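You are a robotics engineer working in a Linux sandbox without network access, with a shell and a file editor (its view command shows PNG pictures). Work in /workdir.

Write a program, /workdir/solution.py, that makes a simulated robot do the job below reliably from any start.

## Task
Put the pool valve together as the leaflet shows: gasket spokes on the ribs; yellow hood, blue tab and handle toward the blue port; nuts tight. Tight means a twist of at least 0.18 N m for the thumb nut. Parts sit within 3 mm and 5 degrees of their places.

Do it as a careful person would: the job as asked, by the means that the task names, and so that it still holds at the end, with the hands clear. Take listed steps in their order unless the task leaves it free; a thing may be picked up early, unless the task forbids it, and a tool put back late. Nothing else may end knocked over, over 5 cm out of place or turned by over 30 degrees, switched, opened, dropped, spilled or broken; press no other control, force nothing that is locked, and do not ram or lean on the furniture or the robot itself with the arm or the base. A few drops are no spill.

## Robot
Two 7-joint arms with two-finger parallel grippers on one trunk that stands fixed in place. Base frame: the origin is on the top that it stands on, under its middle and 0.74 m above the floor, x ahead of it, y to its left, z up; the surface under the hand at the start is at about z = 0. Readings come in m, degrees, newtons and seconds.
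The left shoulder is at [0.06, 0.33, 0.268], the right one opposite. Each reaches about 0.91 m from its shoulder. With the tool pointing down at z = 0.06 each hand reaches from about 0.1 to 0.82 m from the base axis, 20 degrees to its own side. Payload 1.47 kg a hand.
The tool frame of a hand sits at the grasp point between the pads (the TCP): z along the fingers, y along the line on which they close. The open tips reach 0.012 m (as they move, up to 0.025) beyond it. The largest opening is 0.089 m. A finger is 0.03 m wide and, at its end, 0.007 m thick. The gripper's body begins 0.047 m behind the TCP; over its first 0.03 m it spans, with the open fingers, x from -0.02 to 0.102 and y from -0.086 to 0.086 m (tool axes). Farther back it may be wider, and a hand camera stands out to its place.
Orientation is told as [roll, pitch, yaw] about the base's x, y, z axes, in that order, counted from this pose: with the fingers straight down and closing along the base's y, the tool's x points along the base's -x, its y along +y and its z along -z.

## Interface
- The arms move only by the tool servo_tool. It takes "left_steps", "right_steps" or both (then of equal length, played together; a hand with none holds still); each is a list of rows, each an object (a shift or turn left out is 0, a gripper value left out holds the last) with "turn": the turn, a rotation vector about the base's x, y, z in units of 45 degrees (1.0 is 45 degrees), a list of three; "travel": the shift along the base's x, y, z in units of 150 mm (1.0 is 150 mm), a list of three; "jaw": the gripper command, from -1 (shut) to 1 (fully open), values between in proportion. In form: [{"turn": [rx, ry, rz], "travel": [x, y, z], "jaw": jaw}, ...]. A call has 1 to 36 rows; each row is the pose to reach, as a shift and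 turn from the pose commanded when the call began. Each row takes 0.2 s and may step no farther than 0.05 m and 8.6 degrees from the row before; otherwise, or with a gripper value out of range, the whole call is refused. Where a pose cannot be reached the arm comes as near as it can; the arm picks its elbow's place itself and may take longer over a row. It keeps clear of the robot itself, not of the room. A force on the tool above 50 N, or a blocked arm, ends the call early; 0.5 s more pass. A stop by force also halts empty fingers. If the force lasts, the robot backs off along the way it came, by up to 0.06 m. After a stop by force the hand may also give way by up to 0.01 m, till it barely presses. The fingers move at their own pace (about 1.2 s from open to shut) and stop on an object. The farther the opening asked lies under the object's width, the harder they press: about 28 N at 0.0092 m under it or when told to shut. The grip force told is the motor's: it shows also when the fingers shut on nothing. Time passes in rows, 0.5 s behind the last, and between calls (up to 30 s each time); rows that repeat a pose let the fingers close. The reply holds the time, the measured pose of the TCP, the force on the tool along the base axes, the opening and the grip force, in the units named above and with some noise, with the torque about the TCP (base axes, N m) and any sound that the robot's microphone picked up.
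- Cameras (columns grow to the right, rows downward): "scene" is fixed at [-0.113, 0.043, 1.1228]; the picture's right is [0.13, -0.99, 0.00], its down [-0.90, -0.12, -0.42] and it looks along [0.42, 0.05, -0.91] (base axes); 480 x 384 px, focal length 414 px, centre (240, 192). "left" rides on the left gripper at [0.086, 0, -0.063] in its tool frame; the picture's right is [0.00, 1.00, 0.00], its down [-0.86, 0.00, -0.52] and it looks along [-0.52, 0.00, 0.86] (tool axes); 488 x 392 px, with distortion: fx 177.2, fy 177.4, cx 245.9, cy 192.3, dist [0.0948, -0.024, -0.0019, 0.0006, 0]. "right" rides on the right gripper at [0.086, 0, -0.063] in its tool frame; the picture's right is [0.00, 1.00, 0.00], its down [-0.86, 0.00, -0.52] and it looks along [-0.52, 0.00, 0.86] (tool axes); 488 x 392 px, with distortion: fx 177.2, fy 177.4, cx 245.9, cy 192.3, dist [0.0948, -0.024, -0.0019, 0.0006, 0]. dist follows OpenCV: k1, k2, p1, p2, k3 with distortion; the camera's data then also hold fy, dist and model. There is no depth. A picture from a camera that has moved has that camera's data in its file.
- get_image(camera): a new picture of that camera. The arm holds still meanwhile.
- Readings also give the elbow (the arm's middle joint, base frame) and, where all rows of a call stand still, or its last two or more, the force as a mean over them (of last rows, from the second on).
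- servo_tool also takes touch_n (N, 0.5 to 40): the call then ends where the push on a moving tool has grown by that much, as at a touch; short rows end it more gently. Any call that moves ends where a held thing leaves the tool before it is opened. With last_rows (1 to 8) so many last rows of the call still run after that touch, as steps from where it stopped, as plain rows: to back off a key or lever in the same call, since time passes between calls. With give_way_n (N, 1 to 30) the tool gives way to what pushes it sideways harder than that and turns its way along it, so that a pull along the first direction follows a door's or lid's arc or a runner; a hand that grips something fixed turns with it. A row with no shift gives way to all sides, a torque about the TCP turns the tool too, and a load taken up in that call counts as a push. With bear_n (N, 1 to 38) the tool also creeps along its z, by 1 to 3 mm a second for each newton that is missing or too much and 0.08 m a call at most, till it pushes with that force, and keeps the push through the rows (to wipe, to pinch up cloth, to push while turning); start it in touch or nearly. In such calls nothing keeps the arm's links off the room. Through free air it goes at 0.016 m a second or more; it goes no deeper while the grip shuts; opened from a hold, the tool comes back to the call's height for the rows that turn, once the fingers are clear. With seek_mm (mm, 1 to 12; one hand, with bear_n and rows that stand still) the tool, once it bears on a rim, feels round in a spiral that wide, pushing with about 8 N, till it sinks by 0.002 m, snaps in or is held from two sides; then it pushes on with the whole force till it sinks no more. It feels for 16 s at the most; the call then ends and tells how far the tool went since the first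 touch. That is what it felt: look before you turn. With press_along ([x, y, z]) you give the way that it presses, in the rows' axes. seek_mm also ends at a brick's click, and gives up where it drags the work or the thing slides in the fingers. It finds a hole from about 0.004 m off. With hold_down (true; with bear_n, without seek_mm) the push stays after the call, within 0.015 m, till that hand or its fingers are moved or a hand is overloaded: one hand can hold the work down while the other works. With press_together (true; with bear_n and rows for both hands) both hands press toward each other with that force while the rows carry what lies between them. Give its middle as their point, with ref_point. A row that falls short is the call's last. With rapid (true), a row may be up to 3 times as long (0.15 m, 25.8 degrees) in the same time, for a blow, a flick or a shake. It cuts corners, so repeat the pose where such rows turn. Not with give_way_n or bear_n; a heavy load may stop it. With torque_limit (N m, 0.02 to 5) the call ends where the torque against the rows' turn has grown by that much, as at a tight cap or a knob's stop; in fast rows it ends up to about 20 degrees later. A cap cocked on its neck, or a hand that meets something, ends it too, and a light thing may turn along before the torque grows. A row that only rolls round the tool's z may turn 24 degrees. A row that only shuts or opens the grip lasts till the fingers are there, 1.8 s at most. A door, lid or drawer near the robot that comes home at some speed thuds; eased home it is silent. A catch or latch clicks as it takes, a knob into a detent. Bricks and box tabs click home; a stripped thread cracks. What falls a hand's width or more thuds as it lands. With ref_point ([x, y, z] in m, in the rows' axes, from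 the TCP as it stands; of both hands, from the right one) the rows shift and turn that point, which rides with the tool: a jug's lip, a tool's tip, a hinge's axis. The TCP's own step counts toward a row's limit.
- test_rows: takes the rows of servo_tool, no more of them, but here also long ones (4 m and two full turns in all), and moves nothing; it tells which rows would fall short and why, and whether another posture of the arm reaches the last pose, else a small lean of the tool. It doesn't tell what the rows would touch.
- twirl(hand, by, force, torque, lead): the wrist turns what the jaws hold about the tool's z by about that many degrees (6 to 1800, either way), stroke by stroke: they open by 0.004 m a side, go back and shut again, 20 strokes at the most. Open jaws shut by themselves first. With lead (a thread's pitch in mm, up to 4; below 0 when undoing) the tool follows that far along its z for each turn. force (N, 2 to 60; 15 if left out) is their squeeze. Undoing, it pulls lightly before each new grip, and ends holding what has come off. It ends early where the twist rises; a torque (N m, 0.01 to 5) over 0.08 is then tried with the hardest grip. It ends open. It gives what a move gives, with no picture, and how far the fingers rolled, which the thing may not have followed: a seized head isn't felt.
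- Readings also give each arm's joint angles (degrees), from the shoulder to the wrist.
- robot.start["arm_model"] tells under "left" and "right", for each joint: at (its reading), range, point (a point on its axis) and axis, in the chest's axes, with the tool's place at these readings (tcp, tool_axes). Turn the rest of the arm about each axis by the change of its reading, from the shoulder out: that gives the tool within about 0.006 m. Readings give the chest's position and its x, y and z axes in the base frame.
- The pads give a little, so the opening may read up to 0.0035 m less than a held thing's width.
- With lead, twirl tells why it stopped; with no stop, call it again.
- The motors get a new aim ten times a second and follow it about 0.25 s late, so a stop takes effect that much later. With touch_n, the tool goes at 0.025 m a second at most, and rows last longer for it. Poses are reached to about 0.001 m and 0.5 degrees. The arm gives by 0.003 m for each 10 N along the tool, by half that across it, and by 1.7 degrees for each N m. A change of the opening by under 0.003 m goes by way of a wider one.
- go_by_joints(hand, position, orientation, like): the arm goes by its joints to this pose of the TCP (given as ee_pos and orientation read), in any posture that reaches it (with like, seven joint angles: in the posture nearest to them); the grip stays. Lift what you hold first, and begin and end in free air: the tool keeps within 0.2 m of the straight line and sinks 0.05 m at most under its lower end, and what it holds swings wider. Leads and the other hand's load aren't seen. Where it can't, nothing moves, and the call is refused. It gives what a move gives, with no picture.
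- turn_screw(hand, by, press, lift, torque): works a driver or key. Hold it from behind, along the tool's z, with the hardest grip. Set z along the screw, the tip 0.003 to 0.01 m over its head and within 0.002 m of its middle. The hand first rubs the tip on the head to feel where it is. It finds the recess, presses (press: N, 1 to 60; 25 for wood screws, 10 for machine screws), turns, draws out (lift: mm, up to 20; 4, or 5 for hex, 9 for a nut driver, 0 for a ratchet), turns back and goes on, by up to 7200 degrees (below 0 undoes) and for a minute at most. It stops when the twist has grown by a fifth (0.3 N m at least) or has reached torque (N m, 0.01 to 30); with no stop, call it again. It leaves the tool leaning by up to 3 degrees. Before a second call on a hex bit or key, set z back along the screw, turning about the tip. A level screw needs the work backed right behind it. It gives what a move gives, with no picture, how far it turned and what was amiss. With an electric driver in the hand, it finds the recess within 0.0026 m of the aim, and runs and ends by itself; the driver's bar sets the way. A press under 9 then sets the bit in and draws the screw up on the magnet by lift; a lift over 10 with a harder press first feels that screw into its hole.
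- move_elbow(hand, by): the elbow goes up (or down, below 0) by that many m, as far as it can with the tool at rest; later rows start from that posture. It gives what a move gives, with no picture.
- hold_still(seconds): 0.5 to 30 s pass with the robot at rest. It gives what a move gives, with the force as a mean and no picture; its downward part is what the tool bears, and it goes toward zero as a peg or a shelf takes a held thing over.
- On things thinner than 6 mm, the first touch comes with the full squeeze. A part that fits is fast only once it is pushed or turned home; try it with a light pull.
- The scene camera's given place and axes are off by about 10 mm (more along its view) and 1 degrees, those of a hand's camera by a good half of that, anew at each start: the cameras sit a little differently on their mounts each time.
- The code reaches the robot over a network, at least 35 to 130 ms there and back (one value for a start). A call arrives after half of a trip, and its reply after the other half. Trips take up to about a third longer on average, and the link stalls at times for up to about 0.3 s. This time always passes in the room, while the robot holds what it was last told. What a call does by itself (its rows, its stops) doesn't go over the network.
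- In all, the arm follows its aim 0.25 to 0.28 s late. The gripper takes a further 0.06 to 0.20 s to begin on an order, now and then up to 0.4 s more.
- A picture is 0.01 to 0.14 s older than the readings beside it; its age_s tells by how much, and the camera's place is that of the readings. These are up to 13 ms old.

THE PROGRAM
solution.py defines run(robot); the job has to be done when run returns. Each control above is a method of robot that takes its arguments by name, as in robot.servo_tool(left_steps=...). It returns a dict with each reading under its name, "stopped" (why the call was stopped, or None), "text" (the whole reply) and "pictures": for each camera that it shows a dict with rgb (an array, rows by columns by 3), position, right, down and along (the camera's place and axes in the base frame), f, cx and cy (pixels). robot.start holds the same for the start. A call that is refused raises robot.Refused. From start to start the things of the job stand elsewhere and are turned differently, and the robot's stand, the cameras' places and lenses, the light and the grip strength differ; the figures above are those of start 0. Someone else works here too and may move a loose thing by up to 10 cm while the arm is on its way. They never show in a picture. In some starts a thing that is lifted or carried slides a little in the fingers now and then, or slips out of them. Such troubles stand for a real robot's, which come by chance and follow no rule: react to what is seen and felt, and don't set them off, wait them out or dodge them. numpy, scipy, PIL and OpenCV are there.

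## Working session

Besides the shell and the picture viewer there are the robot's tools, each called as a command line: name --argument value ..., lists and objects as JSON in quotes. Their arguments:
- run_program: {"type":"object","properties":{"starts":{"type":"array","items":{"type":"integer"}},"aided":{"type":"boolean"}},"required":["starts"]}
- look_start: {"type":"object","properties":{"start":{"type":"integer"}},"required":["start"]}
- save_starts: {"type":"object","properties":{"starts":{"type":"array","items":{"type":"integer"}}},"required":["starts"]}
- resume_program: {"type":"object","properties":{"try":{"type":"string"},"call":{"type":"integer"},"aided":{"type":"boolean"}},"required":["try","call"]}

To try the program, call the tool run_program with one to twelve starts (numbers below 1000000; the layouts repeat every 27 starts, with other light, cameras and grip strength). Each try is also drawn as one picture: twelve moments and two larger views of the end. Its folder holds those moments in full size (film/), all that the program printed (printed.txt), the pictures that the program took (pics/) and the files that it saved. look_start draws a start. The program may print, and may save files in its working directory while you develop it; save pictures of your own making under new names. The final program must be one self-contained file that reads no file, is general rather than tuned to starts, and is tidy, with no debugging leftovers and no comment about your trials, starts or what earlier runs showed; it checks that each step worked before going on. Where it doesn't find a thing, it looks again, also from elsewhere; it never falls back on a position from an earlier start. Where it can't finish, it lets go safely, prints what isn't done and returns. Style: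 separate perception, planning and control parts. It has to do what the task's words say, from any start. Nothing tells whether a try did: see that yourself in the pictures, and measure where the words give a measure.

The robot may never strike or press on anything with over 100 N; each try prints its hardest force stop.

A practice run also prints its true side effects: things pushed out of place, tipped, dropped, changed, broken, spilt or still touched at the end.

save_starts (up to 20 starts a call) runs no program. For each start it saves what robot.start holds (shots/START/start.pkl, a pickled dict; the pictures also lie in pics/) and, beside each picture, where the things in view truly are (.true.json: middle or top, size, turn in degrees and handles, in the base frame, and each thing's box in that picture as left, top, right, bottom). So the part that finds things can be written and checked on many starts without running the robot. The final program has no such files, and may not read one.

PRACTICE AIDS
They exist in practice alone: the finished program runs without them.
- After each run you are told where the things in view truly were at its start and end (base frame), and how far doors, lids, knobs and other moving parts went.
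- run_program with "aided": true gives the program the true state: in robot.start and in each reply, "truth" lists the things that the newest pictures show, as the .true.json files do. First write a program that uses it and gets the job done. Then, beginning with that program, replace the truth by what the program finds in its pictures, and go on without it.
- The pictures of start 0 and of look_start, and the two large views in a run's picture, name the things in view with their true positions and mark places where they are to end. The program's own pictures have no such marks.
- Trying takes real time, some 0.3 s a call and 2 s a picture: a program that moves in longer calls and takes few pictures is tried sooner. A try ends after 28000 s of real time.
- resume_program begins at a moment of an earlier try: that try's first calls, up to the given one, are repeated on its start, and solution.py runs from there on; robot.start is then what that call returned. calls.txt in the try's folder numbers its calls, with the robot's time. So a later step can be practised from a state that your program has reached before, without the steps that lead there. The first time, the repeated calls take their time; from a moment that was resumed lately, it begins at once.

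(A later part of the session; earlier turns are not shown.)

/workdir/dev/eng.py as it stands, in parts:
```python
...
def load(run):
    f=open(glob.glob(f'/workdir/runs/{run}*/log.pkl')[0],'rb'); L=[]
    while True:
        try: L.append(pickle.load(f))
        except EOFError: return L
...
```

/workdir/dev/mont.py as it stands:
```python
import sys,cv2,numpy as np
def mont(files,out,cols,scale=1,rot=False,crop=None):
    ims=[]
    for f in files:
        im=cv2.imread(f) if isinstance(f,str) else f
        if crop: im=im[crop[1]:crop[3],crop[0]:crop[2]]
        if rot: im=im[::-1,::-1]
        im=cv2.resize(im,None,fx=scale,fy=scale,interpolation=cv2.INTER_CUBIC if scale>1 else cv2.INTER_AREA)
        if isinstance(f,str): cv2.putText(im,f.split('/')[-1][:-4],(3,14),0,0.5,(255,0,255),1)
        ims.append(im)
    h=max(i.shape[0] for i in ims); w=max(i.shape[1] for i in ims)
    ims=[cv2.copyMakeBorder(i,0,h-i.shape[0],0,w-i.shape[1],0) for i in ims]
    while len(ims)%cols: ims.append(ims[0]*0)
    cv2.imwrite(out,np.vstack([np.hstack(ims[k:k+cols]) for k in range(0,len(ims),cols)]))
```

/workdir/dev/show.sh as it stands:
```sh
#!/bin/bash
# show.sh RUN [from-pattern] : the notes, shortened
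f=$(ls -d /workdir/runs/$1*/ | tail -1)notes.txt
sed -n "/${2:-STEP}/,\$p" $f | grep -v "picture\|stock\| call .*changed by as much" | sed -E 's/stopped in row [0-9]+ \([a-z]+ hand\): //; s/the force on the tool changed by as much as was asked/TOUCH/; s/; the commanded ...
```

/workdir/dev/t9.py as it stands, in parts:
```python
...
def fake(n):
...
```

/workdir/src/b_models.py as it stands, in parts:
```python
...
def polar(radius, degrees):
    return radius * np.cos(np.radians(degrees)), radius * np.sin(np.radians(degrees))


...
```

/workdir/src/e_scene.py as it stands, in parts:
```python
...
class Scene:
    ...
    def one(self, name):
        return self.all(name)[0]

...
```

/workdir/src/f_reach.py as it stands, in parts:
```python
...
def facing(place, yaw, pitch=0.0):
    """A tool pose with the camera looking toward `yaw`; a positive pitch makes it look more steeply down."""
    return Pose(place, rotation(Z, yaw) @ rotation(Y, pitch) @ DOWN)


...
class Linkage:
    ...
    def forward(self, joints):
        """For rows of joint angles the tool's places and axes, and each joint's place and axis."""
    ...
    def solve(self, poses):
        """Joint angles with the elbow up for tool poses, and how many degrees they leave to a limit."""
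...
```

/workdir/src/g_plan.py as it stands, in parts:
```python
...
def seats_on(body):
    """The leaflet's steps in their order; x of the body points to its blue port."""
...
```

```bash
cd /workdir; W=200 dev/show.sh 023_start32 "STEP 5" "before\|settled\|loose" | uniq | head -120
```

```text
 284.4 STEP 5 nut after call 173 
 284.4 choose nut (461.5 -174.8 0.7 y0.0 t0.6) to_seat 0.307 right (461.8 -175.0 30.2 y50.0 t179.4) | err [0.6 1.2 0.2] true y97 t0
 288.7 travel right (462.4 -175.6 110.2 y-30.0 t179.4) [0.0005 0.3645] [-7. 3. 28. 135. -1. 43. 52.] [21. -1. -0. 132. 1. 50. 50.] 
 292.5 travel right (462.3 -175.5 100.2 y50.0 t179.4) [0.0009 0.2985] [-9. 5. 30. 135. -3. 41. -27.] [21. 4. 0. 135. 1. 41. -30.] 
 293.6 track nut 0.7603 (460.9 -176.2 -0.2 y3.2 t0.7) 2 | err [-0.2 -0.2 -0.7] true y97 t0
 300.5 at grip [-0.2408 -0.3854 0.3166] 
 301.9 clasp nut 0.026 0.0252 [0.2 -0.05 0.36] 
 306.1 travel right (293.1 147.0 168.3 y65.0 t179.8) [0.0007 0.3784] [22. 20. 46. 108. -17. 58. 11.] [64. 15. 0. 109. -0. 56. -1.] 
 307.2 regard nut (292.6 147.4 138.1 y14.6 t1.0) 0.5075 [0.6393 -0.0956 -0.5443] [0.335 -0.8074 0.0055] | err [0.7 0.5 0.5] true y111 t1
 307.2 final nut (292.3 146.7 137.2 y14.6 t1.0) | err [0.4 -0.2 -0.3] true y111 t1
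 311.1 insert [-0.24 -0.15 12.99] [0.2421 0.323 0.1392] [0. 0.3 -0.8] 
 316.8 insert [-0.1953 -0.1707 -0.815 ] [0.1999 0.2323 0.1374] [-0.1 -0.3 -0.1] TOUCH 
 320.7 travel right (293.1 147.0 163.0 y60.0 t180.0) [0.0008 0.245 ] [22. 21. 47. 108. -18. 58. 17.] [64. 15. 0. 109. -0. 56. 4.] 
 329.6 stroke (293.1 146.6 122.4 y-74.2 t179.6) 0.0253 [0. 0.9 0.4] [44. 20. 22. 111. -10. 51. 145.] 
 337.6 stroke (293.0 147.1 122.8 y-74.8 t179.9) 0.0239 [0. 0.7 0.1] [45. 20. 20. 111. -9. 51. 145.] 
 345.1 stroke (293.3 146.3 122.2 y-75.3 t179.5) 0.0243 [0.6 -2.8 0.5] [45. 20. 20. 111. -9. 51. 146.] 
 352.8 stroke (293.4 146.7 122.3 y-75.6 t179.6) 0.024 [3.6 -0.9 -0.8] [45. 20. 20. 111. -9. 51. 146.] 
 361.5 stroke (293.1 147.2 121.9 y-75.3 t179.6) 0.0241 [1.1 1.8 -0.4] [46. 20. 20. 111. -8. 51. 145.] 
 370.4 stroke (293.1 147.1 122.6 y-75.3 t179.7) 0.0241 [-1.2 0.5 -0.1] [44. 20. 21. 111. -9. 51. 146.] 
 378.4 call 211 servo_tool the torque grew by the amount asked [] 
 378.4 stroke (293.3 146.8 123.3 y-56.0 t179.7) 0.0241 [-0.6 0.4 0.1] [44. 20. 22. 111. -9. 51. 126.] 
 398.8 call 212 twirl the twist at the wrist rose to the torque asked for [] 
 398.8 twirl (293.4 146.5 123.2 y108.4 t179.6) 10 2 the twist at the wrist rose to the torque asked for 0.0373 
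 402.8 INSPECT nut 0.8791 (292.8 148.1 94.2 y-90.1 t0.4) [1.56 0.22] 1 | err [-0.3 1.1 1.7] true y85 t0
 402.8 STEP 6 nut after call 216 
 402.8 choose nut (59.0 -131.7 -0.5 y-0.0 t0.4) to_seat 3.945 left (65.9 -128.0 33.2 y30.2 t152.2) | err [-1. -0.7 -1. ] true y-70 t0
 410.1 travel right (451.0 -246.8 300.0 y12.0 t175.0) [0.0017 0.3236] [-15. -21. 23. 126. 10. 69. -8.] [12. -19. 0. 126. -0. 69. 0.] 
 414.9 travel left (98.4 -109.8 103.9 y88.3 t152.2) [0.0014 0.3885] [35. 5. 41. 139. 40. 38. 128.] [76. 4. 0. 138. 45. 39. 125.] 
 418.4 travel left (94.3 -112.0 95.1 y30.2 t152.2) [0.0027 0.5125] [34. 7. 43. 139. 41. 35. 73.] [76. 2. -0. 138. 44. 40. 72.] 
 419.4 track nut 0.7422 (59.5 -131.2 0.1 y-3.4 t0.5) 2 | err [-0.4 -0.1 -0.4] true y-70 t0
 426.3 at grip [0.1029 0.3906 0.1631] 
 427.7 clasp nut 0.0255 0.0252 [-0.03 0.08 0.16] 
 432.8 travel left (195.1 251.1 171.9 y-15.0 t151.6) [0.0012 0.361 ] [20. -36. 4. 157. 6. 87. 6.] [24. -38. -1. 152. 4. 95. 8.] 
 433.8 regard nut (188.4 253.5 136.8 y-44.9 t0.5) 0.5369 [0.3863 -0.1395 0.4798] [0.2319 -0.2847 0.0003] | err [0.4 -0.6 -0.7] true y-115 t1
 433.8 final nut (188.0 253.6 136.7 y-44.9 t0.5) | err [0. -0.5 -0.8] true y-115 t1
 435.4 insert [0.03 0.29 14.21] [0.0925 0.294 0.1371] [-0.4 0.5 -0.7] 
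 440.9 insert [-0.0702 0.0891 -0.4854] [0.0925 0.294 0.1371] [0. 0.5 0.3] TOUCH 
 443.0 SETBACK the left arm has no clear way 
 447.9 travel left (185.6 177.7 208.5 y-91.1 t170.0) [0.0015 0.1445] [47. -51. 8. 159. 0. 80. -39.] [56. -51. 1. 159. -5. 80. -33.] 
 452.8 travel left (253.2 289.6 208.5 y28.9 t170.0) [0.0009 0.2712] [1. -51. 4. 159. 8. 81. 30.] [6. -51. -1. 159. 5. 80. 33.] 
 453.8 find nut [0.1871 0.2532 0.1015] 0.5344 (186.9 252.4 121.7 y0.8 t179.4) | err [-0.1 -0.5 5.2] true y-118 t0
 463.9 travel left (193.9 239.6 192.2 y-61.4 t170.0) [0.0015 0.2 ] [36. -59. 3. 164. -2. 84. -24.] [39. -59. 1. 165. -3. 84. -22.] 
 467.4 travel left (201.5 252.1 192.2 y-1.4 t170.0) [0.0007 0.2231] [15. -60. 7. 164. 9. 85. 15.] [24. -59. -1. 165. 3. 84. 22.] 
 468.4 track nut 0.6894 (187.3 252.9 122.0 y-11.7 t179.4) 2 | err [0.3 -0. 5.5] true y-118 t0
 473.1 travel left (232.5 125.0 208.5 y-95.8 t170.0) [0.0012 0.4997] [44. -34. 10. 149. -2. 72. -43.] [54. -33. 1. 149. -6. 72. -38.] 
 478.0 travel left (309.0 231.1 208.5 y24.2 t170.0) [0.0009 0.1974] [9. -34. 6. 149. 10. 72. 34.] [17. -34. -1. 149. 6. 72. 38.] 
 479.0 find nut [0.2401 0.2001 -0. ] 0.2045 (344.2 147.1 -0.2 y0.4 t0.3) | err [51.2 0.1 -92.7] true y85 t0
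 485.5 travel left (180.5 117.1 208.5 y-105.0 t170.0) [0.0005 0.1499] [51. -40. 13. 153. 1. 74. -45.] [65. -39. 1. 153. -6. 74. -37.] 
 490.4 travel left (272.9 209.6 208.5 y15.0 t170.0) [0.001 0.15 ] [13. -40. 9. 153. 12. 75. 31.] [25. -39. -1. 153. 6. 74. 37.] 
 491.4 find nut [0.2 0.19 0. ] 0.2514 (347.6 155.6 16.1 y3.4 t179.5) | err [54.6 8.6 -93.4] true y85 t0
 497.0 travel left (366.3 587.1 300.0 y40.0 t175.0) [0.0008 0.3162] [-14. -21. -22. 125. -9. 70. 7.] [-40. -19. -0. 126. -0. 69. -0.] 
 499.8 travel right (358.7 146.1 86.6 y-40.7 t170.0) [0.003 0.4819] [24. 32. 35. 106. -10. 47. 102.] [53. 27. 2. 106. 13. 47. 87.] 
 506.3 travel right (363.9 126.6 80.7 y119.3 t155.0) [0.0036 0.3129] [-13. 50. 67. 118. -35. 36. -49.] [47. 14. 2. 115. 32. 47. -92.] 
 507.4 track nut 0.2691 (403.9 96.6 12.7 y141.1 t88.6) 2 | err [116.2 -43.8 -88.1] true y85 t0
 515.4 travel right (451.0 -246.8 300.0 y12.0 t175.0) [0.0011 0.2236] [12. -20. 0. 126. 0. 69. -0.] [12. -19. 0. 126. -0. 69. 0.] 
 517.4 travel left (275.5 413.8 148.5 y0.6 t170.0) [0.0025 0.2772] [-2. -37. -16. 160. -13. 66. -7.] [-19. -36. 0. 161. -3. 65. -16.] 
 520.9 travel left (237.0 478.8 148.5 y60.6 t170.0) [0.0033 0.3087] [-24. -38. -19. 161. -8. 64. 26.] [-42. -36. -0. 161. 3. 65. 16.] 
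 521.9 find nut [0.2 0.413 0. ] 0 (52.0 529.0 0.0 y0.0 t0.0) | err [-135. 276. -99.5] true y-118 t0
 526.9 travel left (453.6 170.2 165.4 y-79.7 t170.0) [0.0017 0.2103] [30. -7. -11. 137. 10. 45. -68.] [19. -7. -0. 137. 12. 46. -69.] 
 531.8 travel left (465.4 203.0 165.4 y40.3 t170.0) [0.0016 0.2838] [18. -7. 3. 137. -12. 46. 69.] [20. -7. 0. 137. -12. 46. 69.] 
 532.8 find nut [0.45 0.19 0. ] 0.3356 (346.3 150.9 12.2 y122.5 t90.8) | err [60.5 8.5 -88.9] true y85 t0
 536.5 travel left (368.1 155.3 91.0 y-0.7 t170.0) [0.0012 0.2312] [24. -2. 3. 143. 6. 48. 22.] [27. -2. -0. 143. 6. 48. 22.] 
 537.5 track nut 0.183 (364.5 153.5 6.0 y-97.3 t49.8) 1 | err [65. 7.3 -89.5] true y85 t0
 541.8 travel left (366.3 587.1 300.0 y40.0 t175.0) [0.0025 0.2236] [-5. -23. -29. 126. -12. 70. 11.] [-40. -19. -0. 126. -0. 69. -0.] 
 544.1 travel right (220.1 -31.3 165.4 y4.7 t170.0) [0.0005 0.4488] [30. -30. 36. 153. 11. 48. 51.] [65. -24. 1. 153. -11. 47. 69.] 
 549.0 travel right (188.5 -16.4 165.4 y124.7 t170.0) [0.0014 0.2369] [59. -24. 4. 153. 14. 48. -71.] [64. -25. -1. 153. 11. 47. -69.] 
 550.0 find nut [0.2 -0.033 0. ] 0.2987 (343.6 146.3 -0.2 y-0.1 t0.1) | err [50.6 -0.7 -92.7] true y85 t0
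 558.1 travel right (354.7 136.8 87.3 y-40.8 t170.0) [0.0015 0.3076] [52. 25. 3. 109. 12. 46. 87.] [53. 20. 1. 106. 12. 54. 88.] 
 564.6 travel right (359.9 117.2 81.4 y119.2 t155.0) [0.0035 0.3685] [21. 24. 30. 121. 23. 32. -89.] [47. 14. 3. 118. 34. 44. -94.] 
 565.7 track nut 0.2452 (393.5 129.6 12.4 y-21.9 t90.4) 2 | err [97.3 -25.3 -88.7] true y85 t0
 573.4 travel right (451.0 -246.8 300.0 y12.0 t175.0) [0.0034 0.4417] [0. -19. 10. 125. 4. 69. -3.] [12. -19. 0. 126. -0. 69. 0.] 
 576.4 travel left (463.5 398.0 165.4 y-48.0 t170.0) [0.0009 0.222 ] [24. -13. -37. 141. 2. 44. -62.] [-13. -10. -1. 140. 12. 46. -69.] 
 581.3 travel left (456.2 432.2 165.4 y72.0 t170.0) [0.0018 0.2579] [5. -10. -15. 140. -16. 46. 72.] [-11. -10. 1. 140. -12. 46. 69.] 
 582.3 find nut [0.45 0.413 0. ] 0.1322 (523.3 593.1 0.0 y-0.2 t0.2) | err [336.3 340.1 -99.5] true y-118 t0
 586.2 travel left (220.1 637.9 165.4 y5.4 t170.0) [0.0014 0.3284] [-9. -40. -56. 150. -31. 52. -36.] [-66. -23. -1. 152. 11. 47. -69.] 
 591.8 travel left (188.3 652.4 165.4 y125.4 t170.0) [0.0014 0.1606] [-77. -23. 13. 152. -5. 46. 64.] [-65. -23. 1. 152. -11. 47. 69.] 
 592.8 find nut [0.2 0.636 0. ] 0.1678 (401.1 674.3 0.0 y-0.0 t0.1) | err [214.1 421.3 -99.5] true y-118 t0
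 597.5 travel left (366.3 587.1 300.0 y40.0 t175.0) [0.0009 0.252 ] [-52. -20. 11. 126. 4. 69. -3.] [-40. -19. -0. 126. -0. 69. -0.] 
 600.2 travel right (468.6 -40.8 165.4 y-22.7 t170.0) [0.0023 0.1336] [10. 7. 30. 121. -17. 49. 72.] [39. 7. -0. 121. -12. 48. 69.] 
 605.3 travel right (447.4 -13.0 165.4 y97.3 t170.0) [0.0013 0.2485] [-3. 9. 41. 121. 4. 47. -63.] [36. 7. 0. 121. 12. 48. -69.] 
 606.4 find nut [0.45 -0.033 0. ] 0.2975 (439.4 83.2 -0.2 y-0.0 t0.3) | err [146.3 -63.8 -92.7] true y85 t0
 612.1 travel right (451.0 -246.8 300.0 y12.0 t175.0) [0.0012 0.4209] [-19. -22. 26. 126. 11. 69. -10.] [12. -19. 0. 126. -0. 69. 0.] 
 617.2 travel left (440.0 96.5 87.5 y-93.0 t170.0) [0.0017 0.3736] [-11. 8. 39. 137. 7. 33. -71.] [28. -1. -0. 134. 13. 44. -74.] 
 622.3 travel left (427.5 77.2 87.5 y27.0 t170.0) [0.0011 0.3598] [6. 8. 31. 136. -23. 35. 83.] [38. 4. -0. 136. -15. 37. 76.] 
 623.4 track nut 0.2836 (436.5 90.9 12.9 y75.8 t90.7) 2 | err [151.7 -58.2 -88.2] true y85 t0
 635.6 travel left (468.7 628.5 165.4 y-21.9 t170.0) [0.003 0.2002] [-27. 7. -13. 120. 14. 48. -70.] [-40. 3. 0. 112. 10. 61. -66.] 
 640.5 travel left (447.2 655.9 165.4 y98.1 t170.0) [0.0024 0.4614] [-14. 9. -24. 120. -8. 47. 66.] [-37. 8. -0. 120. -12. 48. 69.] 
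 641.5 find nut [0.45 0.636 0. ] 0.2696 (638.4 429.7 12.6 y-162.8 t89.9) | err [342.9 290.8 -88.4] true y85 t0
 646.6 travel left (366.3 587.1 300.0 y40.0 t175.0) [0.0013 0.2943] [-16. -21. -21. 126. -8. 69. 7.] [-40. -19. -0. 126. -0. 69. -0.] 
 648.4 travel right (275.4 -258.9 148.5 y-2.2 t170.0) [0.0029 0.5119] [-13. -41. 28. 161. 21. 68. 1.] [16. -37. -0. 161. 3. 65. 16.] 
 651.9 travel right (240.2 -192.1 148.5 y57.8 t170.0) [0.0019 0.4307] [10. -43. 30. 161. 16. 68. -35.] [40. -37. 0. 161. -3. 65. -16.] 
 653.0 find nut [0.2 -0.256 0. ] 0 (88.0 -228.0 0.0 y0.0 t0.0) | err [14. 1. -0.5] true y-8 t0
 658.7 travel right (463.1 -271.3 165.4 y-49.3 t170.0) [0.0007 0.2225] [-2. -11. 14. 140. -9. 45. 67.] [11. -10. 1. 140. -12. 46. 69.] 
 663.5 travel right (456.6 -237.0 165.4 y70.7 t170.0) [0.0008 0.2036] [13. -10. -3. 140. 11. 46. -69.] [10. -10. -1. 140. 12. 46. -69.] 
 664.6 find nut [0.45 -0.256 0. ] 0 (446.0 -140.0 0.0 y0.0 t0.0) | err [223. 198. -0.5] true y129 t0
 667.4 travel right (451.0 -246.8 300.0 y12.0 t175.0) [0.0009 0.5099] [4. -20. 6. 126. 3. 68. -2.] [12. -19. 0. 126. -0. 69. 0.] 
 671.5 travel left (243.1 124.8 208.5 y-94.5 t170.0) [0.0015 0.2982] [37. -33. 14. 148. 1. 71. -46.] [53. -32. 1. 148. -7. 71. -39.] 
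 676.4 travel left (317.1 232.6 208.5 y25.5 t170.0) [0.0013 0.3022] [3. -33. 11. 148. 12. 72. 33.] [16. -32. -1. 148. 7. 71. 39.] 
 677.5 find nut [0.249 0.2001 0.0528] 0.5477 (187.2 252.7 122.0 y0.4 t179.2) | err [0.3 -0.3 5.5] true y-118 t0
 685.0 travel left (194.3 239.9 192.4 y-61.2 t170.0) [0.0014 0.1605] [32. -60. 6. 165. 1. 84. -27.] [38. -59. 1. 164. -3. 84. -22.] 
 688.5 travel left (201.9 252.4 192.4 y-1.2 t170.0) [0.0008 0.3964] [12. -60. 10. 164. 11. 85. 13.] [24. -59. -1. 164. 3. 84. 22.] 
 689.5 track nut 0.7046 (187.5 253.0 121.9 y7.8 t179.8) 2 | err [0.5 0. 5.4] true y-118 t0
 689.5 choose nut (187.5 253.0 121.9 y180.0 t179.8) to_other_hand 10.47 left (187.5 241.6 134.4 y89.8 t135.0) | err [0.5 0. 5.4] true y-118 t0
 700.5 travel left (187.7 185.1 191.0 y153.6 t135.0) [0.0005 0.4937] [70. -16. -1. 143. -15. 96. -142.] [68. -19. 1. 139. -15. 102. -144.] 
 710.6 travel left (187.7 192.1 183.9 y89.8 t135.0) [0.0009 0.4204] [28. -21. 38. 146. -8. 92. 152.] [67. -19. 1. 144. -15. 98. 162.] 
 711.6 track nut 0.661 (187.2 253.2 121.6 y13.8 t179.3) 4 | err [0.1 0.2 5.1] true y-118 t0
 721.3 at grip [-1.42 -0.95 -0. ] 
 722.6 clasp nut 0.0245 0.0252 [2.29 0.23 -0.16] 
 731.2 travel left (460.1 136.0 218.3 y34.4 t117.8) [0.0016 0.3059] [17. -2. -16. 136. 69. 71. 15.] [1. -2. -1. 136. 69. 71. 15.] 
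 732.3 regard nut (458.5 117.9 210.8 y162.9 t79.6) 0.3252 [-0.53 -0.16 -1.36] [0.13 1.12 -0.61] | err [4.2 10.2 -2.6] true y148 t102
 732.3 final nut (458.6 118.4 210.6 y163.5 t79.0) | err [4.4 10.8 -2.8] true y148 t102
 735.1 travel right (453.3 24.5 254.3 y17.2 t117.6) [0.0011 0.4052] [21. 0. 3. 129. 80. 56. -62.] [25. 0. -1. 129. 81. 56. -62.] 
 737.2 regard nut (458.1 117.7 210.9 y164.0 t79.1) 0.2975 [-0.8368 -0.032 -0.4322] [0.0876 0.3767 -0.4228] | err [4. 10. -2.5] true y148 t102
 737.2 final nut (458.1 117.7 210.9 y164.0 t79.1) | err [4. 10. -2.5] true y148 t102
 746.0 at grip [0.2407 -0.352 0.906 ] 
 747.4 clasp nut 0.0255 0.0252 [-0.03 -0.03 0.11] 
 752.8 travel left (366.3 587.1 300.0 y40.0 t175.0) [0.0022 0.4424] [-7. -22. -28. 125. -11. 70. 9.] [-40. -19. -0. 126. -0. 69. -0.] 
 756.3 travel right (195.3 250.1 172.2 y-20.5 t152.0) [0.002 0.4295] [60. 28. 9. 93. 27. 63. 75.] [65. 26. 2. 89. 29. 69. 76.] 
 757.4 regard nut (187.0 251.1 141.9 y150.3 t6.1) 0.2372 [-0.07 0.21 -3.12] [-0.07 6.1 0.01] | err [-1.9 0.4 -7.6] true y93 t178
 757.4 final nut (191.9 249.4 127.6 y149.4 t24.2) | err [0.6 -0.4 -22.6] true y93 t178
```

View /workdir/runs/023_start32/film.png

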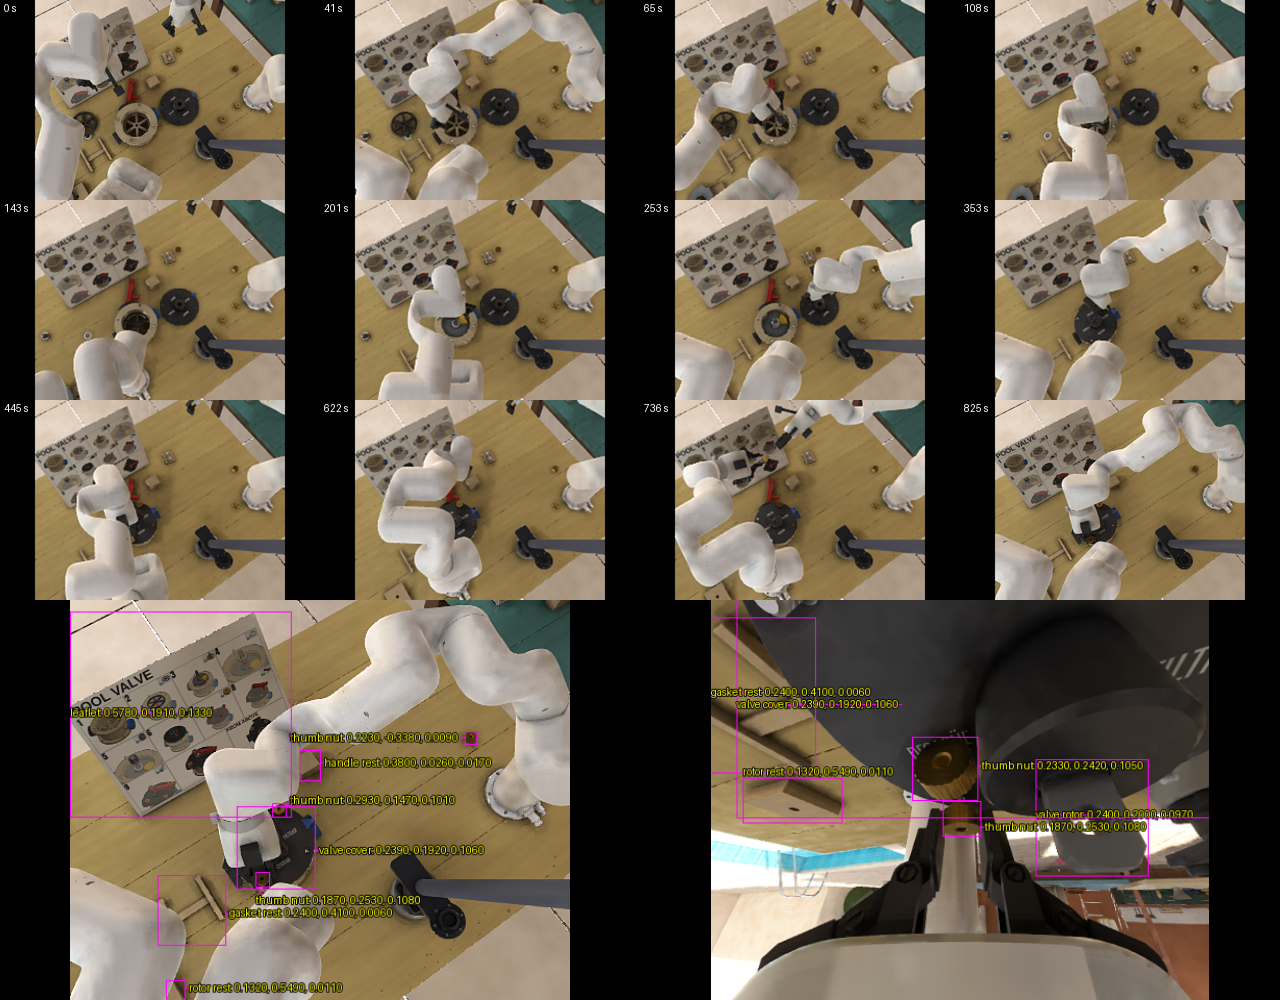

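```bash
cd /workdir/dev && export OPENBLAS_NUM_THREADS=1; cat > /tmp/t.py <<'EOF'
import sys; sys.path.append('/workdir/dev')
from t9 import *
for n in range(27):
    F=fake(n); sc=F.scene; seats=seats_on(sc.one('body').pose)
    d=sorted(min(np.linalg.norm((s.pose.p-a.linkage.shoulder)[:2]) for a in F.arms) for s in seats[5:9])
    print(n,(sc.one('body').pose.p[:2]*1e3).round(),(np.array(d[:2])*1e3).round(),end=' | ' if n%3!=2 else '\n')
lk=F.arms[0].linkage
print(lk.points, lk.axes, lk.zero)
for z in (0.123,0.163,0.2):
  for r in (0.12,0.149,0.17,0.19,0.22):
    j,room=lk.solve([facing((*(lk.shoulder[:2]+polar(r,-31)),z),150)])
    print(z,r,j.round(),room.round(),(lk.forward(j)[2][0][[3,5,6]]*1e3).round().tolist())
EOF
python3 /tmp/t.py; W=200 ./show.sh 023_start47 "STEP 2" "before\|settled\|loose\|insert\|regard\|final\|stroke\|at grip" | uniq | head -90
```

```text
0 [340. 100.] [288. 363.] | 1 [340.   0.] [358. 358.] | 2 [290.   0.] [329. 329.]
3 [ 340. -100.] [288. 363.] | 4 [290. 250.] [179. 221.] | 5 [240. 200.] [149. 223.]
6 [340. 100.] [288. 363.] | 7 [ 340. -100.] [288. 363.] | 8 [340. 100.] [288. 363.]
9 [290. 100.] [250. 334.] | 10 [290. -50.] [288. 363.] | 11 [ 290. -250.] [179. 221.]
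12 [340. 100.] [288. 363.] | 13 [340. 200.] [240. 291.] | 14 [340. 200.] [240. 292.]
15 [340. 100.] [288. 363.] | 16 [340. 100.] [288. 363.] | 17 [340. 200.] [240. 292.]
18 [340. 100.] [288. 363.] | 19 [290. 150.] [218. 293.] | 20 [340. 200.] [240. 291.]
21 [290. 150.] [218. 293.] | 22 [340. 100.] [288. 363.] | 23 [340.   0.] [358. 358.]
24 [340. 100.] [288. 363.] | 25 [340.   0.] [358. 358.] | 26 [340. 100.] [288. 363.]
[[ 0.06  0.33  0.27]
 [ 0.06  0.33  0.27]
 [-0.01  0.42  0.54]
 [ 0.03  0.4   0.56]
 [ 0.31  0.18  0.59]
 [ 0.31  0.18  0.59]
 [ 0.37  0.14  0.49]] [[ 0.    0.   -1.  ]
 [ 0.81  0.59  0.  ]
 [ 0.24 -0.32 -0.92]
 [ 0.61  0.78 -0.12]
 [-0.77  0.62  0.13]
 [ 0.63  0.78  0.  ]
 [-0.    0.    1.  ]] [  53.62  -23.7   -16.98  120.05   -6.8    82.77 -141.15]
0.123 0.12 [[ 31. -97.  -0. 181.  -0.  92.   1.]] [-1.] [[-195.0, 483.0, 282.0], [90.0, 312.0, 397.0], [161.0, 269.0, 307.0]]
0.123 0.149 [[ 31. -79.  -0. 181.  -0.  77.   1.]] [-1.] [[-178.0, 473.0, 374.0], [122.0, 292.0, 381.0], [190.0, 252.0, 286.0]]
0.123 0.17 [[ 31. -68.  -0. 180.  -0.  68.   1.]] [1.] [[-156.0, 460.0, 425.0], [141.0, 281.0, 370.0], [206.0, 242.0, 273.0]]
0.123 0.19 [[ 31. -59.  -0. 177.  -0.  62.   1.]] [4.] [[-132.0, 445.0, 464.0], [158.0, 271.0, 370.0], [223.0, 232.0, 273.0]]
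0.123 0.22 [[ 31. -47.  -0. 173.  -0.  55.   1.]] [8.] [[-94.0, 423.0, 505.0], [184.0, 256.0, 370.0], [249.0, 216.0, 273.0]]
0.163 0.12 [[ 31. -91.  -0. 178.  -0.  93.   1.]] [3.] [[-192.0, 481.0, 315.0], [98.0, 307.0, 410.0], [163.0, 268.0, 313.0]]
0.163 0.149 [[ 31. -79.  -0. 176.  -0.  82.   1.]] [5.] [[-177.0, 472.0, 378.0], [123.0, 292.0, 410.0], [188.0, 253.0, 313.0]]
0.163 0.17 [[ 31. -70.  -0. 174.  -0.  76.   1.]] [7.] [[-160.0, 462.0, 418.0], [141.0, 281.0, 410.0], [206.0, 242.0, 313.0]]
0.163 0.19 [[ 31. -62.  -0. 172.  -0.  71.   1.]] [9.] [[-141.0, 451.0, 451.0], [158.0, 271.0, 410.0], [223.0, 232.0, 313.0]]
0.163 0.22 [[ 31. -52.  -0. 168.  -0.  64.   1.]] [13.] [[-109.0, 432.0, 490.0], [184.0, 256.0, 410.0], [249.0, 216.0, 313.0]]
0.2 0.12 [[ 31. -87.  -0. 171.  -0.  95.   1.]] [10.] [[-188.0, 479.0, 337.0], [98.0, 307.0, 447.0], [163.0, 268.0, 350.0]]
0.2 0.149 [[ 31. -77.  -0. 170.  -0.  87.   1.]] [11.] [[-174.0, 470.0, 387.0], [123.0, 292.0, 447.0], [188.0, 253.0, 350.0]]
0.2 0.17 [[ 31. -70.  -0. 168.  -0.  82.   1.]] [13.] [[-159.0, 462.0, 420.0], [141.0, 281.0, 447.0], [206.0, 242.0, 350.0]]
0.2 0.19 [[ 31. -63.  -0. 166.  -0.  77.   1.]] [15.] [[-143.0, 452.0, 448.0], [158.0, 271.0, 447.0], [223.0, 232.0, 350.0]]
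0.2 0.22 [[ 31. -54.  -0. 163.  -0.  71.   1.]] [18.] [[-116.0, 436.0, 484.0], [184.0, 256.0, 447.0], [249.0, 216.0, 350.0]]
 152.8 STEP 2 washer after call 87 
 152.8 choose washer (237.4 251.6 -0.2 y0.0 t0.6) to_seat 4.964 right (236.2 254.1 27.2 y120.1 t172.9) | err [-0.6 -1.4 -0.2] true y125 t0
 157.6 travel left (366.5 586.9 300.0 y40.0 t175.0) [0.0009 0.3606] [-39. -19. -1. 126. -1. 68. 1.] [-40. -19. -0. 126. 0. 69. -0.] 
 161.4 travel right (232.0 263.0 106.6 y39.9 t172.9) [0.0009 0.1871] [58. 42. 24. 79. -22. 69. 47.] [76. 37. -0. 74. -4. 74. 37.] 
 162.5 SETBACK the right arm has no clear way 
 165.4 choose washer (237.4 251.6 -0.2 y0.0 t0.6) to_seat 6.209 left (237.6 258.2 29.4 y90.4 t139.7) | err [-0.6 -1.4 -0.2] true y125 t0
 169.9 travel right (451.2 -247.0 300.0 y12.0 t175.0) [0.001 0.1 ] [10. -20. 1. 126. 0. 69. -0.] [12. -19. 0. 126. 0. 69. -0.] 
 172.3 travel left (238.1 309.9 90.4 y7.7 t139.7) [0.0013 0.3112] [-22. -31. -13. 174. 30. 64. -41.] [-30. -30. -4. 174. 34. 66. -45.] 
 176.7 travel left (238.0 303.5 82.8 y90.4 t139.7) [0.0003 0.2006] [-36. -29. 5. 174. 40. 66. 31.] [-30. -39. -4. 173. 32. 74. 41.] 
 177.8 track washer 0.6876 (237.3 252.6 -0.4 y-7.2 t0.5) 2 | err [-0.7 -0.4 -0.4] true y125 t0
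 186.7 SETBACK the fingers missed the washer 
 189.9 choose washer (237.3 252.6 -0.4 y0.0 t0.5) to_seat 6.352 left (232.6 248.5 29.3 y-140.3 t140.3) | err [-0.7 -0.4 -0.4] true y125 t0
 198.7 travel left (193.7 215.3 90.9 y-57.7 t140.3) [0.0007 0.5479] [61. -37. 26. 176. -22. 61. 34.] [85. -50. 3. 138. -31. 115. 19.] 
 203.1 travel left (198.6 219.4 83.2 y-140.3 t140.3) [0.0008 0.3303] [75. -33. 5. 176. -35. 63. -38.] [79. -43. 4. 174. -32. 74. -43.] 
 204.2 track washer 0.5894 (237.7 252.8 -0.3 y-8.6 t0.2) 2 | err [-0.3 -0.2 -0.3] true y125 t0
 211.2 clasp washer 0.0337 0.034 [0.09 -0.14 0.12] 
 216.2 travel left (342.9 194.3 211.4 y-64.2 t140.2) [0.0032 0.4849] [53. 1. -14. 121. -16. 95. -22.] [38. 0. 0. 121. -16. 95. -22.] 
 229.5 INSPECT washer 0.5666 (340.9 200.0 77.8 y75.5 t0.3) [0.7342 0.1788] 1 | err [0.9 0. -0.2] true y-161 t0
 229.5 STEP 3 spring after call 130 
 229.5 choose spring (462.5 430.1 -0.3 y0.0 t1.3) to_seat 0.9 left (463.2 430.2 30.5 y30.0 t178.7) | err [-1.2 0.1 -0.3] true y-68 t0
 237.6 travel left (465.1 430.4 110.4 y110.0 t178.7) [0.0022 0.2269] [22. 1. -36. 136. 1. 44. 96.] [-14. -8. 0. 128. -0. 61. 96.] 
 241.6 travel left (464.9 430.3 100.4 y30.0 t178.7) [0.0018 0.2573] [18. 3. -32. 137. 2. 42. 15.] [-14. 2. -0. 137. -0. 42. 16.] 
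 242.7 track spring 0.8466 (464.0 430.4 -0.3 y-1.7 t2.1) 2 | err [0.2 0.8 -0.3] true y-68 t0
 250.7 clasp spring 0.0306 0.03 [0.04 -0.17 0.41] 
 255.0 travel left (340.1 199.9 212.6 y-29.7 t179.8) [0.001 0.4337] [41. -32. -15. 148. -9. 63. 3.] [25. -31. -0. 148. 0. 63. -5.] 
 272.9 INSPECT spring 0.9683 (339.4 200.1 84.3 y-59.5 t2.8) [0.44 1.69] 1 | err [-0. -0.1 0.3] true y-131 t0
 272.9 STEP 4 cover after call 159 
 272.9 choose cover (209.3 29.1 -0.5 y65.6 t0.2) to_seat 0.673 right (209.4 29.1 35.0 y85.6 t179.8) | err [1.7 -0.5 -1.2] true y65 t0
 276.2 travel left (366.5 586.9 300.0 y40.0 t175.0) [0.0011 0.1414] [8. -27. -40. 125. -19. 72. 16.] [-40. -19. -0. 126. 0. 69. -0.] 
 279.2 travel right (209.6 29.1 115.0 y5.6 t179.8) [0.0011 0.2305] [31. -6. 37. 143. 6. 42. 57.] [67. -5. -0. 143. 0. 42. 62.] 
 283.2 travel right (209.6 29.1 105.0 y85.6 t179.8) [0.0008 0.439 ] [35. -4. 32. 144. 4. 40. -21.] [67. -4. -0. 144. 0. 40. -18.] 
 284.3 track cover 1.007 (207.5 29.8 -0.4 y65.6 t0.2) 2 | err [-0.1 0.2 -1.2] true y65 t0
 293.6 clasp cover 0.0515 0.052 [-0.07 -0.27 0.5 ] 
 300.5 travel right (340.1 200.0 216.0 y-69.1 t179.6) [0.001 0.3379] [45. 27. 22. 84. -11. 71. 138.] [62. 26. -0. 84. -0. 70. 131.] 
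 313.8 INSPECT cover 1.013 (339.8 200.5 84.3 y-89.5 t0.4) [0.9456 0.4127] 1 | err [-0.1 0.2 -1.5] true y-90 t0
 313.8 STEP 5 nut after call 183 
 313.8 choose nut (415.0 -80.6 -0.6 y-0.0 t0.7) to_seat 0.2149 right (414.6 -80.4 28.9 y40.0 t179.3) | err [1.9 1.5 -1.1] true y63 t0
 317.3 travel right (413.8 -79.9 108.9 y-40.0 t179.3) [0.0015 0.383 ] [19. 3. 16. 135. -2. 42. 77.] [36. 3. -0. 135. -1. 42. 76.] 
 321.4 travel right (413.9 -79.9 98.9 y40.0 t179.3) [0.002 0.5814] [16. 5. 19. 135. -4. 40. -2.] [36. 4. -0. 135. -1. 40. -4.] 
 322.4 track nut 0.8172 (412.5 -81.3 -0.3 y0.5 t0.7) 2 | err [-0.5 0.6 -0.8] true y63 t0
 330.2 clasp nut 0.0241 0.0252 [0.07 -0.03 -0.28] 
 333.9 travel right (393.5 147.5 167.6 y55.3 t179.6) [0.0021 0.4088] [32. 27. 28. 94. -14. 62. 9.] [55. 24. -0. 95. -0. 61. 0.] 
 349.1 travel right (393.6 147.3 163.0 y60.0 t180.0) [0.0012 0.5097] [32. 28. 29. 94. -15. 62. 5.] [55. 25. 0. 95. -0. 60. -5.] 
 409.9 call 222 servo_tool the torque grew by the amount asked [] 
 422.1 call 223 twirl the twist at the wrist rose to the torque asked for [] 
 422.1 twirl (393.1 147.1 121.4 y-57.7 t179.9) 11 2 the twist at the wrist rose to the torque asked for 0.0375 
 426.1 INSPECT nut 1.008 (394.0 144.8 95.6 y-89.6 t1.2) [3.5 0.7] 1 | err [1.1 -2. 3.1] true y54 t0
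 429.3 travel right (393.6 147.3 200.0 y32.3 t180.0) [0.0011 0.1 ] [41. 24. 18. 92. -8. 66. 28.] [55. 23. 0. 91. -0. 66. 23.] 
 430.4 INSPECT nut 0.954 (392.8 146.7 92.4 y-80.7 t1.1) [0.9361 0.6347] 2 | err [-0.1 -0.2 -0.1] true y54 t0
 430.4 STEP 6 nut after call 230 
 430.4 choose nut (275.4 -162.1 0.1 y-0.0 t0.9) to_seat 1.263 left (275.3 -161.6 29.6 y-70.0 t179.1) | err [1.3 -1. -0.4] true y-128 t0
 437.3 travel right (451.2 -247.0 300.0 y12.0 t175.0) [0.0012 0.3878] [14. -19. -1. 126. -0. 69. 0.] [12. -19. 0. 126. 0. 69. -0.] 
 443.5 travel left (275.0 -160.4 109.6 y-150.0 t179.1) [0.0008 0.561 ] [68. 20. -2. 112. 1. 47. -84.] [66. 20. 0. 112. 0. 47. -84.] 
 447.5 travel left (275.0 -160.6 99.6 y-70.0 t179.1) [0.001 0.3089] [79. 22. -14. 112. 7. 47. -9.] [66. 21. 0. 112. 0. 46. -4.] 
 448.6 track nut 0.7643 (274.0 -160.2 -0.6 y5.9 t1.3) 2 | err [-0.1 0.6 -1.1] true y-128 t0
 456.4 clasp nut 0 0.0252 [0.1 -0.04 -0.07] 
 459.6 SETBACK the fingers missed the nut 
 463.2 choose nut (274.0 -160.2 -0.6 y-0.0 t1.3) to_seat 1.003 left (273.7 -160.8 28.9 y-20.0 t178.7) | err [-0.1 0.6 -1.1] true y-128 t0
 470.0 travel left (272.8 -162.4 108.8 y60.0 t178.7) [0.0008 0.3457] [94. 24. -30. 110. 14. 51. 117.] [67. 21. -0. 110. -1. 50. 128.] 
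 474.0 travel left (272.9 -162.2 98.8 y-20.0 t178.7) [0.0008 0.5385] [83. 23. -17. 110. 7. 48. 43.] [67. 22. -0. 110. -1. 48. 48.] 
 475.0 track nut 0.7891 (354.2 -127.3 -0.6 y-8.4 t0.1) 2 | err [-0.8 0.7 -1.1] true y-127 t0
 475.0 choose nut (354.2 -127.3 -0.6 y-0.0 t0.1) to_seat 0.6298 right (354.2 -127.3 28.8 y30.0 t179.9) | err [-0.8 0.7 -1.1] true y-127 t0
 484.4 travel left (366.5 586.9 300.0 y40.0 t175.0) [0.0005 0.3696] [23. -33. -50. 124. -27. 76. 23.] [-40. -19. -0. 126. 0. 69. -0.] 
 487.6 travel right (354.0 -127.1 108.8 y110.0 t179.9) [0.0013 0.4356] [33. -10. 2. 150. -0. 40. -75.] [35. -10. 0. 150. -0. 40. -75.] 
 492.3 travel right (354.0 -127.1 98.8 y30.0 t179.9) [0.0018 0.5804] [25. -9. 9. 150. 2. 39. 3.] [35. -9. 0. 150. -0. 38. 5.] 
 493.4 track nut 0.761 (354.3 -127.4 -0.6 y9.9 t0.2) 4 | err [-0.7 0.6 -1.1] true y-127 t0
 501.9 clasp nut 0.0241 0.0252 [0.23 -0.12 0.13] 
 507.6 travel right (286.1 252.2 167.3 y30.5 t179.9) [0.0002 0.1023] [53. 35. 22. 81. -13. 67. 46.] [69. 32. -0. 77. -0. 72. 38.] 
 520.2 travel right (286.6 252.5 163.0 y30.0 t180.0) [0.0007 0.1414] [53. 35. 21. 81. -13. 66. 46.] [69. 34. 0. 81. -0. 65. 39.] 
 580.5 call 288 servo_tool the torque grew by the amount asked [] 
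 600.5 call 289 twirl the twist at the wrist rose to the torque asked for [] 
 600.5 twirl (287.0 252.4 122.9 y99.8 t179.9) 2 2 the twist at the wrist rose to the torque asked for 0.0377 
 604.6 INSPECT nut 0.9876 (286.5 254.6 95.0 y-89.5 t0.7) [2.76 0.42] 1 | err [-0.4 1.6 2.5] true y-148 t0
 604.6 STEP 7 nut after call 293 
 604.6 choose nut (131.5 -223.8 0.4 y0.0 t0.9) to_seat 3.556 right (135.8 -216.5 33.9 y60.0 t151.1) | err [1.6 -2.7 -0.1] true y-55 t0
 610.5 travel right (155.2 -183.0 103.9 y1.5 t151.1) [0.0011 0.4386] [29. -24. 30. 159. 9. 72. 44.] [58. -32. 0. 149. -1. 92. 53.] 
 613.9 travel right (152.8 -187.2 95.2 y60.0 t151.1) [0.0005 0.2742] [38. -23. 21. 161. 6. 69. -8.] [58. -21. 0. 161. -1. 69. -1.] 
 615.0 track nut 0.8014 (129.6 -220.0 0.1 y-8.7 t0.3) 2 | err [-0.4 0.9 -0.4] true y-55 t0
 622.5 clasp nut 0.0238 0.0252 [0.41 0.08 0.26] 
 628.4 travel right (398.5 247.4 171.7 y-44.7 t152.2) [0.0015 0.3144] [38. 42. 20. 73. 16. 64. 90.] [49. 39. 3. 69. 27. 71. 87.] 
 643.0 travel right (392.7 253.4 163.0 y60.0 t180.0) [0.0006 0.245 ] [46. 48. 25. 61. -19. 75. 9.] [60. 45. 0. 56. -0. 79. 0.] 
 700.4 call 328 servo_tool the torque grew by the amount asked [] 
 712.7 call 329 twirl the twist at the wrist rose to the torque asked for [] 
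 712.7 twirl (392.9 254.0 122.3 y-73.9 t179.9) 11 2 the twist at the wrist rose to the torque asked for 0.0376 
 716.8 INSPECT nut 0.7717 (394.1 251.6 94.7 y-89.6 t1.2) [2.46 0.71] 1 | err [0.9 -1.5 2.2] true y174 t0
 716.8 STEP 8 nut after call 333 
 716.8 choose nut (402.2 -305.7 0.6 y-0.0 t1.7) to_seat 0.8604 right (401.4 -305.8 30.1 y-0.0 t178.3) | err [3. 1.2 0.1] true y147 t0
 722.7 travel right (399.0 -306.2 110.1 y80.0 t178.3) [0.0014 0.3153] [14. -15. -10. 154. -4. 39. -73.] [4. -24. -0. 147. 0. 55. -76.] 
 726.6 travel right (399.3 -306.1 100.1 y-0.0 t178.3) [0.0005 0.2626] [3. -13. 1. 155. 1. 37. 3.] [4. -13. -0. 155. 0. 37. 4.] 
 727.7 track nut 0.7834 (399.0 -306.3 0.0 y-1.0 t0.4) 2 | err [-0. 0.6 -0.5] true y147 t0
```

```bash
cd /workdir/dev && export OPENBLAS_NUM_THREADS=1; cat > t46.py <<'EOF'
from eng import *
for run in sys.argv[1:]:
    L=load(run)
    for i,(n,kw,r) in enumerate(L):
        if isinstance(r,str): continue
        if n=='twirl' or kw.get('torque_limit') and (r['stopped'] or 'v' in os.environ):
            s=kw.get('hand') or ('left' if 'left_steps' in kw else 'right')
            print(run,i,n[:5],s,'%.1f'%r['clock'],'j7',r[s+'_joint angles'][6],'T',r[s+'_torque'],'F',r[s+'_contact_force'],'grip',r[s+'_gripper_force'],'gap',r[s+'_finger_gap'],r.get('fingers rolled'),r.get('strokes'),(r['stopped'] or '')[:70])
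EOF
sed -i '1a import os' t46.py; python3 t46.py 022_start17 023_start47 022_start10 022_start5 019_start1 019_start3 020_start15
```

```text
022_start17 224 servo right 398.0 j7 -15.0 T [0.09, -0.03, -0.03] F [-0.3, 2.0, -0.3] grip 11.3 gap 0.0247 None None stopped in row 9 (right hand): the torque grew by the amount asked; th
022_start17 225 twirl right 411.2 j7 21.7 T [0.01, 0.01, 0.02] F [0.1, -0.1, 0.2] grip 0.2 gap 0.037 21.0 2 the twist at the wrist rose to the torque asked for
022_start17 275 servo right 519.9 j7 11.2 T [-0.03, 0.02, 0.03] F [-0.3, -1.4, 0.2] grip 11.9 gap 0.0253 None None stopped in row 10 (right hand): the torque grew by the amount asked; t
022_start17 276 twirl right 534.3 j7 4.7 T [-0.01, 0.04, -0.01] F [0.1, -0.4, -0.4] grip 0.0 gap 0.0385 45.0 2 the twist at the wrist rose to the torque asked for
022_start17 318 servo right 636.6 j7 -12.5 T [-0.07, 0.01, -0.05] F [0.5, -0.8, 0.1] grip 11.1 gap 0.0249 None None stopped in row 9 (right hand): the torque grew by the amount asked; th
022_start17 319 twirl right 649.6 j7 19.3 T [0.01, -0.03, -0.02] F [0.7, 0.4, -0.7] grip 0.1 gap 0.0384 21.0 2 the twist at the wrist rose to the torque asked for
022_start17 362 servo right 754.7 j7 -0.4 T [0.04, 0.01, -0.12] F [-1.9, 0.4, -0.2] grip 7.4 gap 0.0244 None None stopped in row 10 (right hand): the torque grew by the amount asked; t
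022_start17 363 twirl right 766.9 j7 10.5 T [-0.04, 0.02, 0.03] F [0.3, 0.4, 0.0] grip 0.0 gap 0.0372 1.0 2 the twist at the wrist rose to the torque asked for
023_start47 222 servo right 409.9 j7 102.1 T [0.02, 0.01, 0.0] F [-2.2, 0.2, -0.8] grip 8.7 gap 0.0244 None None stopped in row 15 (right hand): the torque grew by the amount asked; t
023_start47 223 twirl right 422.1 j7 114.1 T [0.01, -0.01, 0.03] F [0.6, -0.3, 0.4] grip 0.0 gap 0.0375 11.0 2 the twist at the wrist rose to the torque asked for
023_start47 288 servo right 580.5 j7 137.6 T [0.03, 0.01, -0.09] F [1.0, 0.3, 0.1] grip 7.5 gap 0.0239 None None stopped in row 15 (right hand): the torque grew by the amount asked; t
023_start47 289 twirl right 600.5 j7 -18.5 T [0.0, -0.03, -0.01] F [0.3, 0.3, -0.7] grip 0.0 gap 0.0377 2.0 2 the twist at the wrist rose to the torque asked for
023_start47 328 servo right 700.4 j7 120.7 T [0.04, -0.03, 0.12] F [1.3, 0.4, 0.6] grip 10.2 gap 0.0245 None None stopped in row 15 (right hand): the torque grew by the amount asked; t
023_start47 329 twirl right 712.7 j7 134.6 T [-0.02, 0.0, 0.01] F [0.8, 0.3, -0.6] grip 0.1 gap 0.0376 11.0 2 the twist at the wrist rose to the torque asked for
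023_start47 372 servo right 814.0 j7 110.8 T [-0.05, 0.06, -0.08] F [-1.0, -0.1, 0.1] grip 8.4 gap 0.0238 None None stopped in row 15 (right hand): the torque grew by the amount asked; t
023_start47 373 twirl right 826.2 j7 122.1 T [-0.03, -0.01, 0.03] F [-0.4, 0.6, -0.3] grip 0.0 gap 0.0376 1.0 2 the twist at the wrist rose to the torque asked for
022_start10 310 servo right 585.5 j7 -18.7 T [-0.04, 0.01, 0.09] F [-1.5, -2.4, 1.2] grip 12.9 gap 0.0244 None None stopped in row 9 (right hand): the torque grew by the amount asked; th
022_start10 311 twirl right 634.3 j7 85.5 T [-0.01, -0.04, 0.01] F [-0.6, -0.5, 0.6] grip 0.0 gap 0.0372 476.0 6 the twist at the wrist rose to the torque asked for
022_start10 365 servo right 763.5 j7 37.2 T [-0.05, 0.02, -0.13] F [-2.7, -1.3, 0.3] grip 11.2 gap 0.0248 None None stopped in row 11 (right hand): the torque grew by the amount asked; t
022_start10 366 twirl right 775.8 j7 49.7 T [0.0, -0.02, -0.03] F [-0.2, -0.2, 0.4] grip 0.0 gap 0.0372 11.0 2 the twist at the wrist rose to the torque asked for
022_start10 414 servo right 886.1 j7 -24.7 T [0.0, -0.04, -0.1] F [0.0, -0.2, 0.4] grip 10.4 gap 0.0245 None None stopped in row 9 (right hand): the torque grew by the amount asked; th
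022_start10 415 twirl right 898.7 j7 -14.0 T [0.02, 0.0, -0.03] F [-0.1, 0.9, 0.2] grip 0.0 gap 0.0374 1.0 2 the twist at the wrist rose to the torque asked for
022_start5 216 servo right 401.8 j7 14.1 T [0.02, -0.02, -0.01] F [-0.5, -1.2, 0.3] grip 4.0 gap 0.0239 None None stopped in row 10 (right hand): the torque grew by the amount asked; t
022_start5 217 twirl right 414.2 j7 28.3 T [-0.02, -0.01, -0.01] F [0.5, -0.3, 0.4] grip 0.0 gap 0.0375 11.0 2 the twist at the wrist rose to the torque asked for
020_start15 229 servo right 417.1 j7 14.5 T [0.07, 0.01, 0.05] F [-0.5, 1.3, -0.3] grip 6.6 gap 0.0238 None None stopped in row 10 (right hand): the torque grew by the amount asked; t
020_start15 230 twirl right 429.4 j7 27.0 T [-0.01, 0.01, 0.0] F [-0.5, 0.1, -0.9] grip 0.1 gap 0.0371 1.0 2 the twist at the wrist rose to the torque asked for
```

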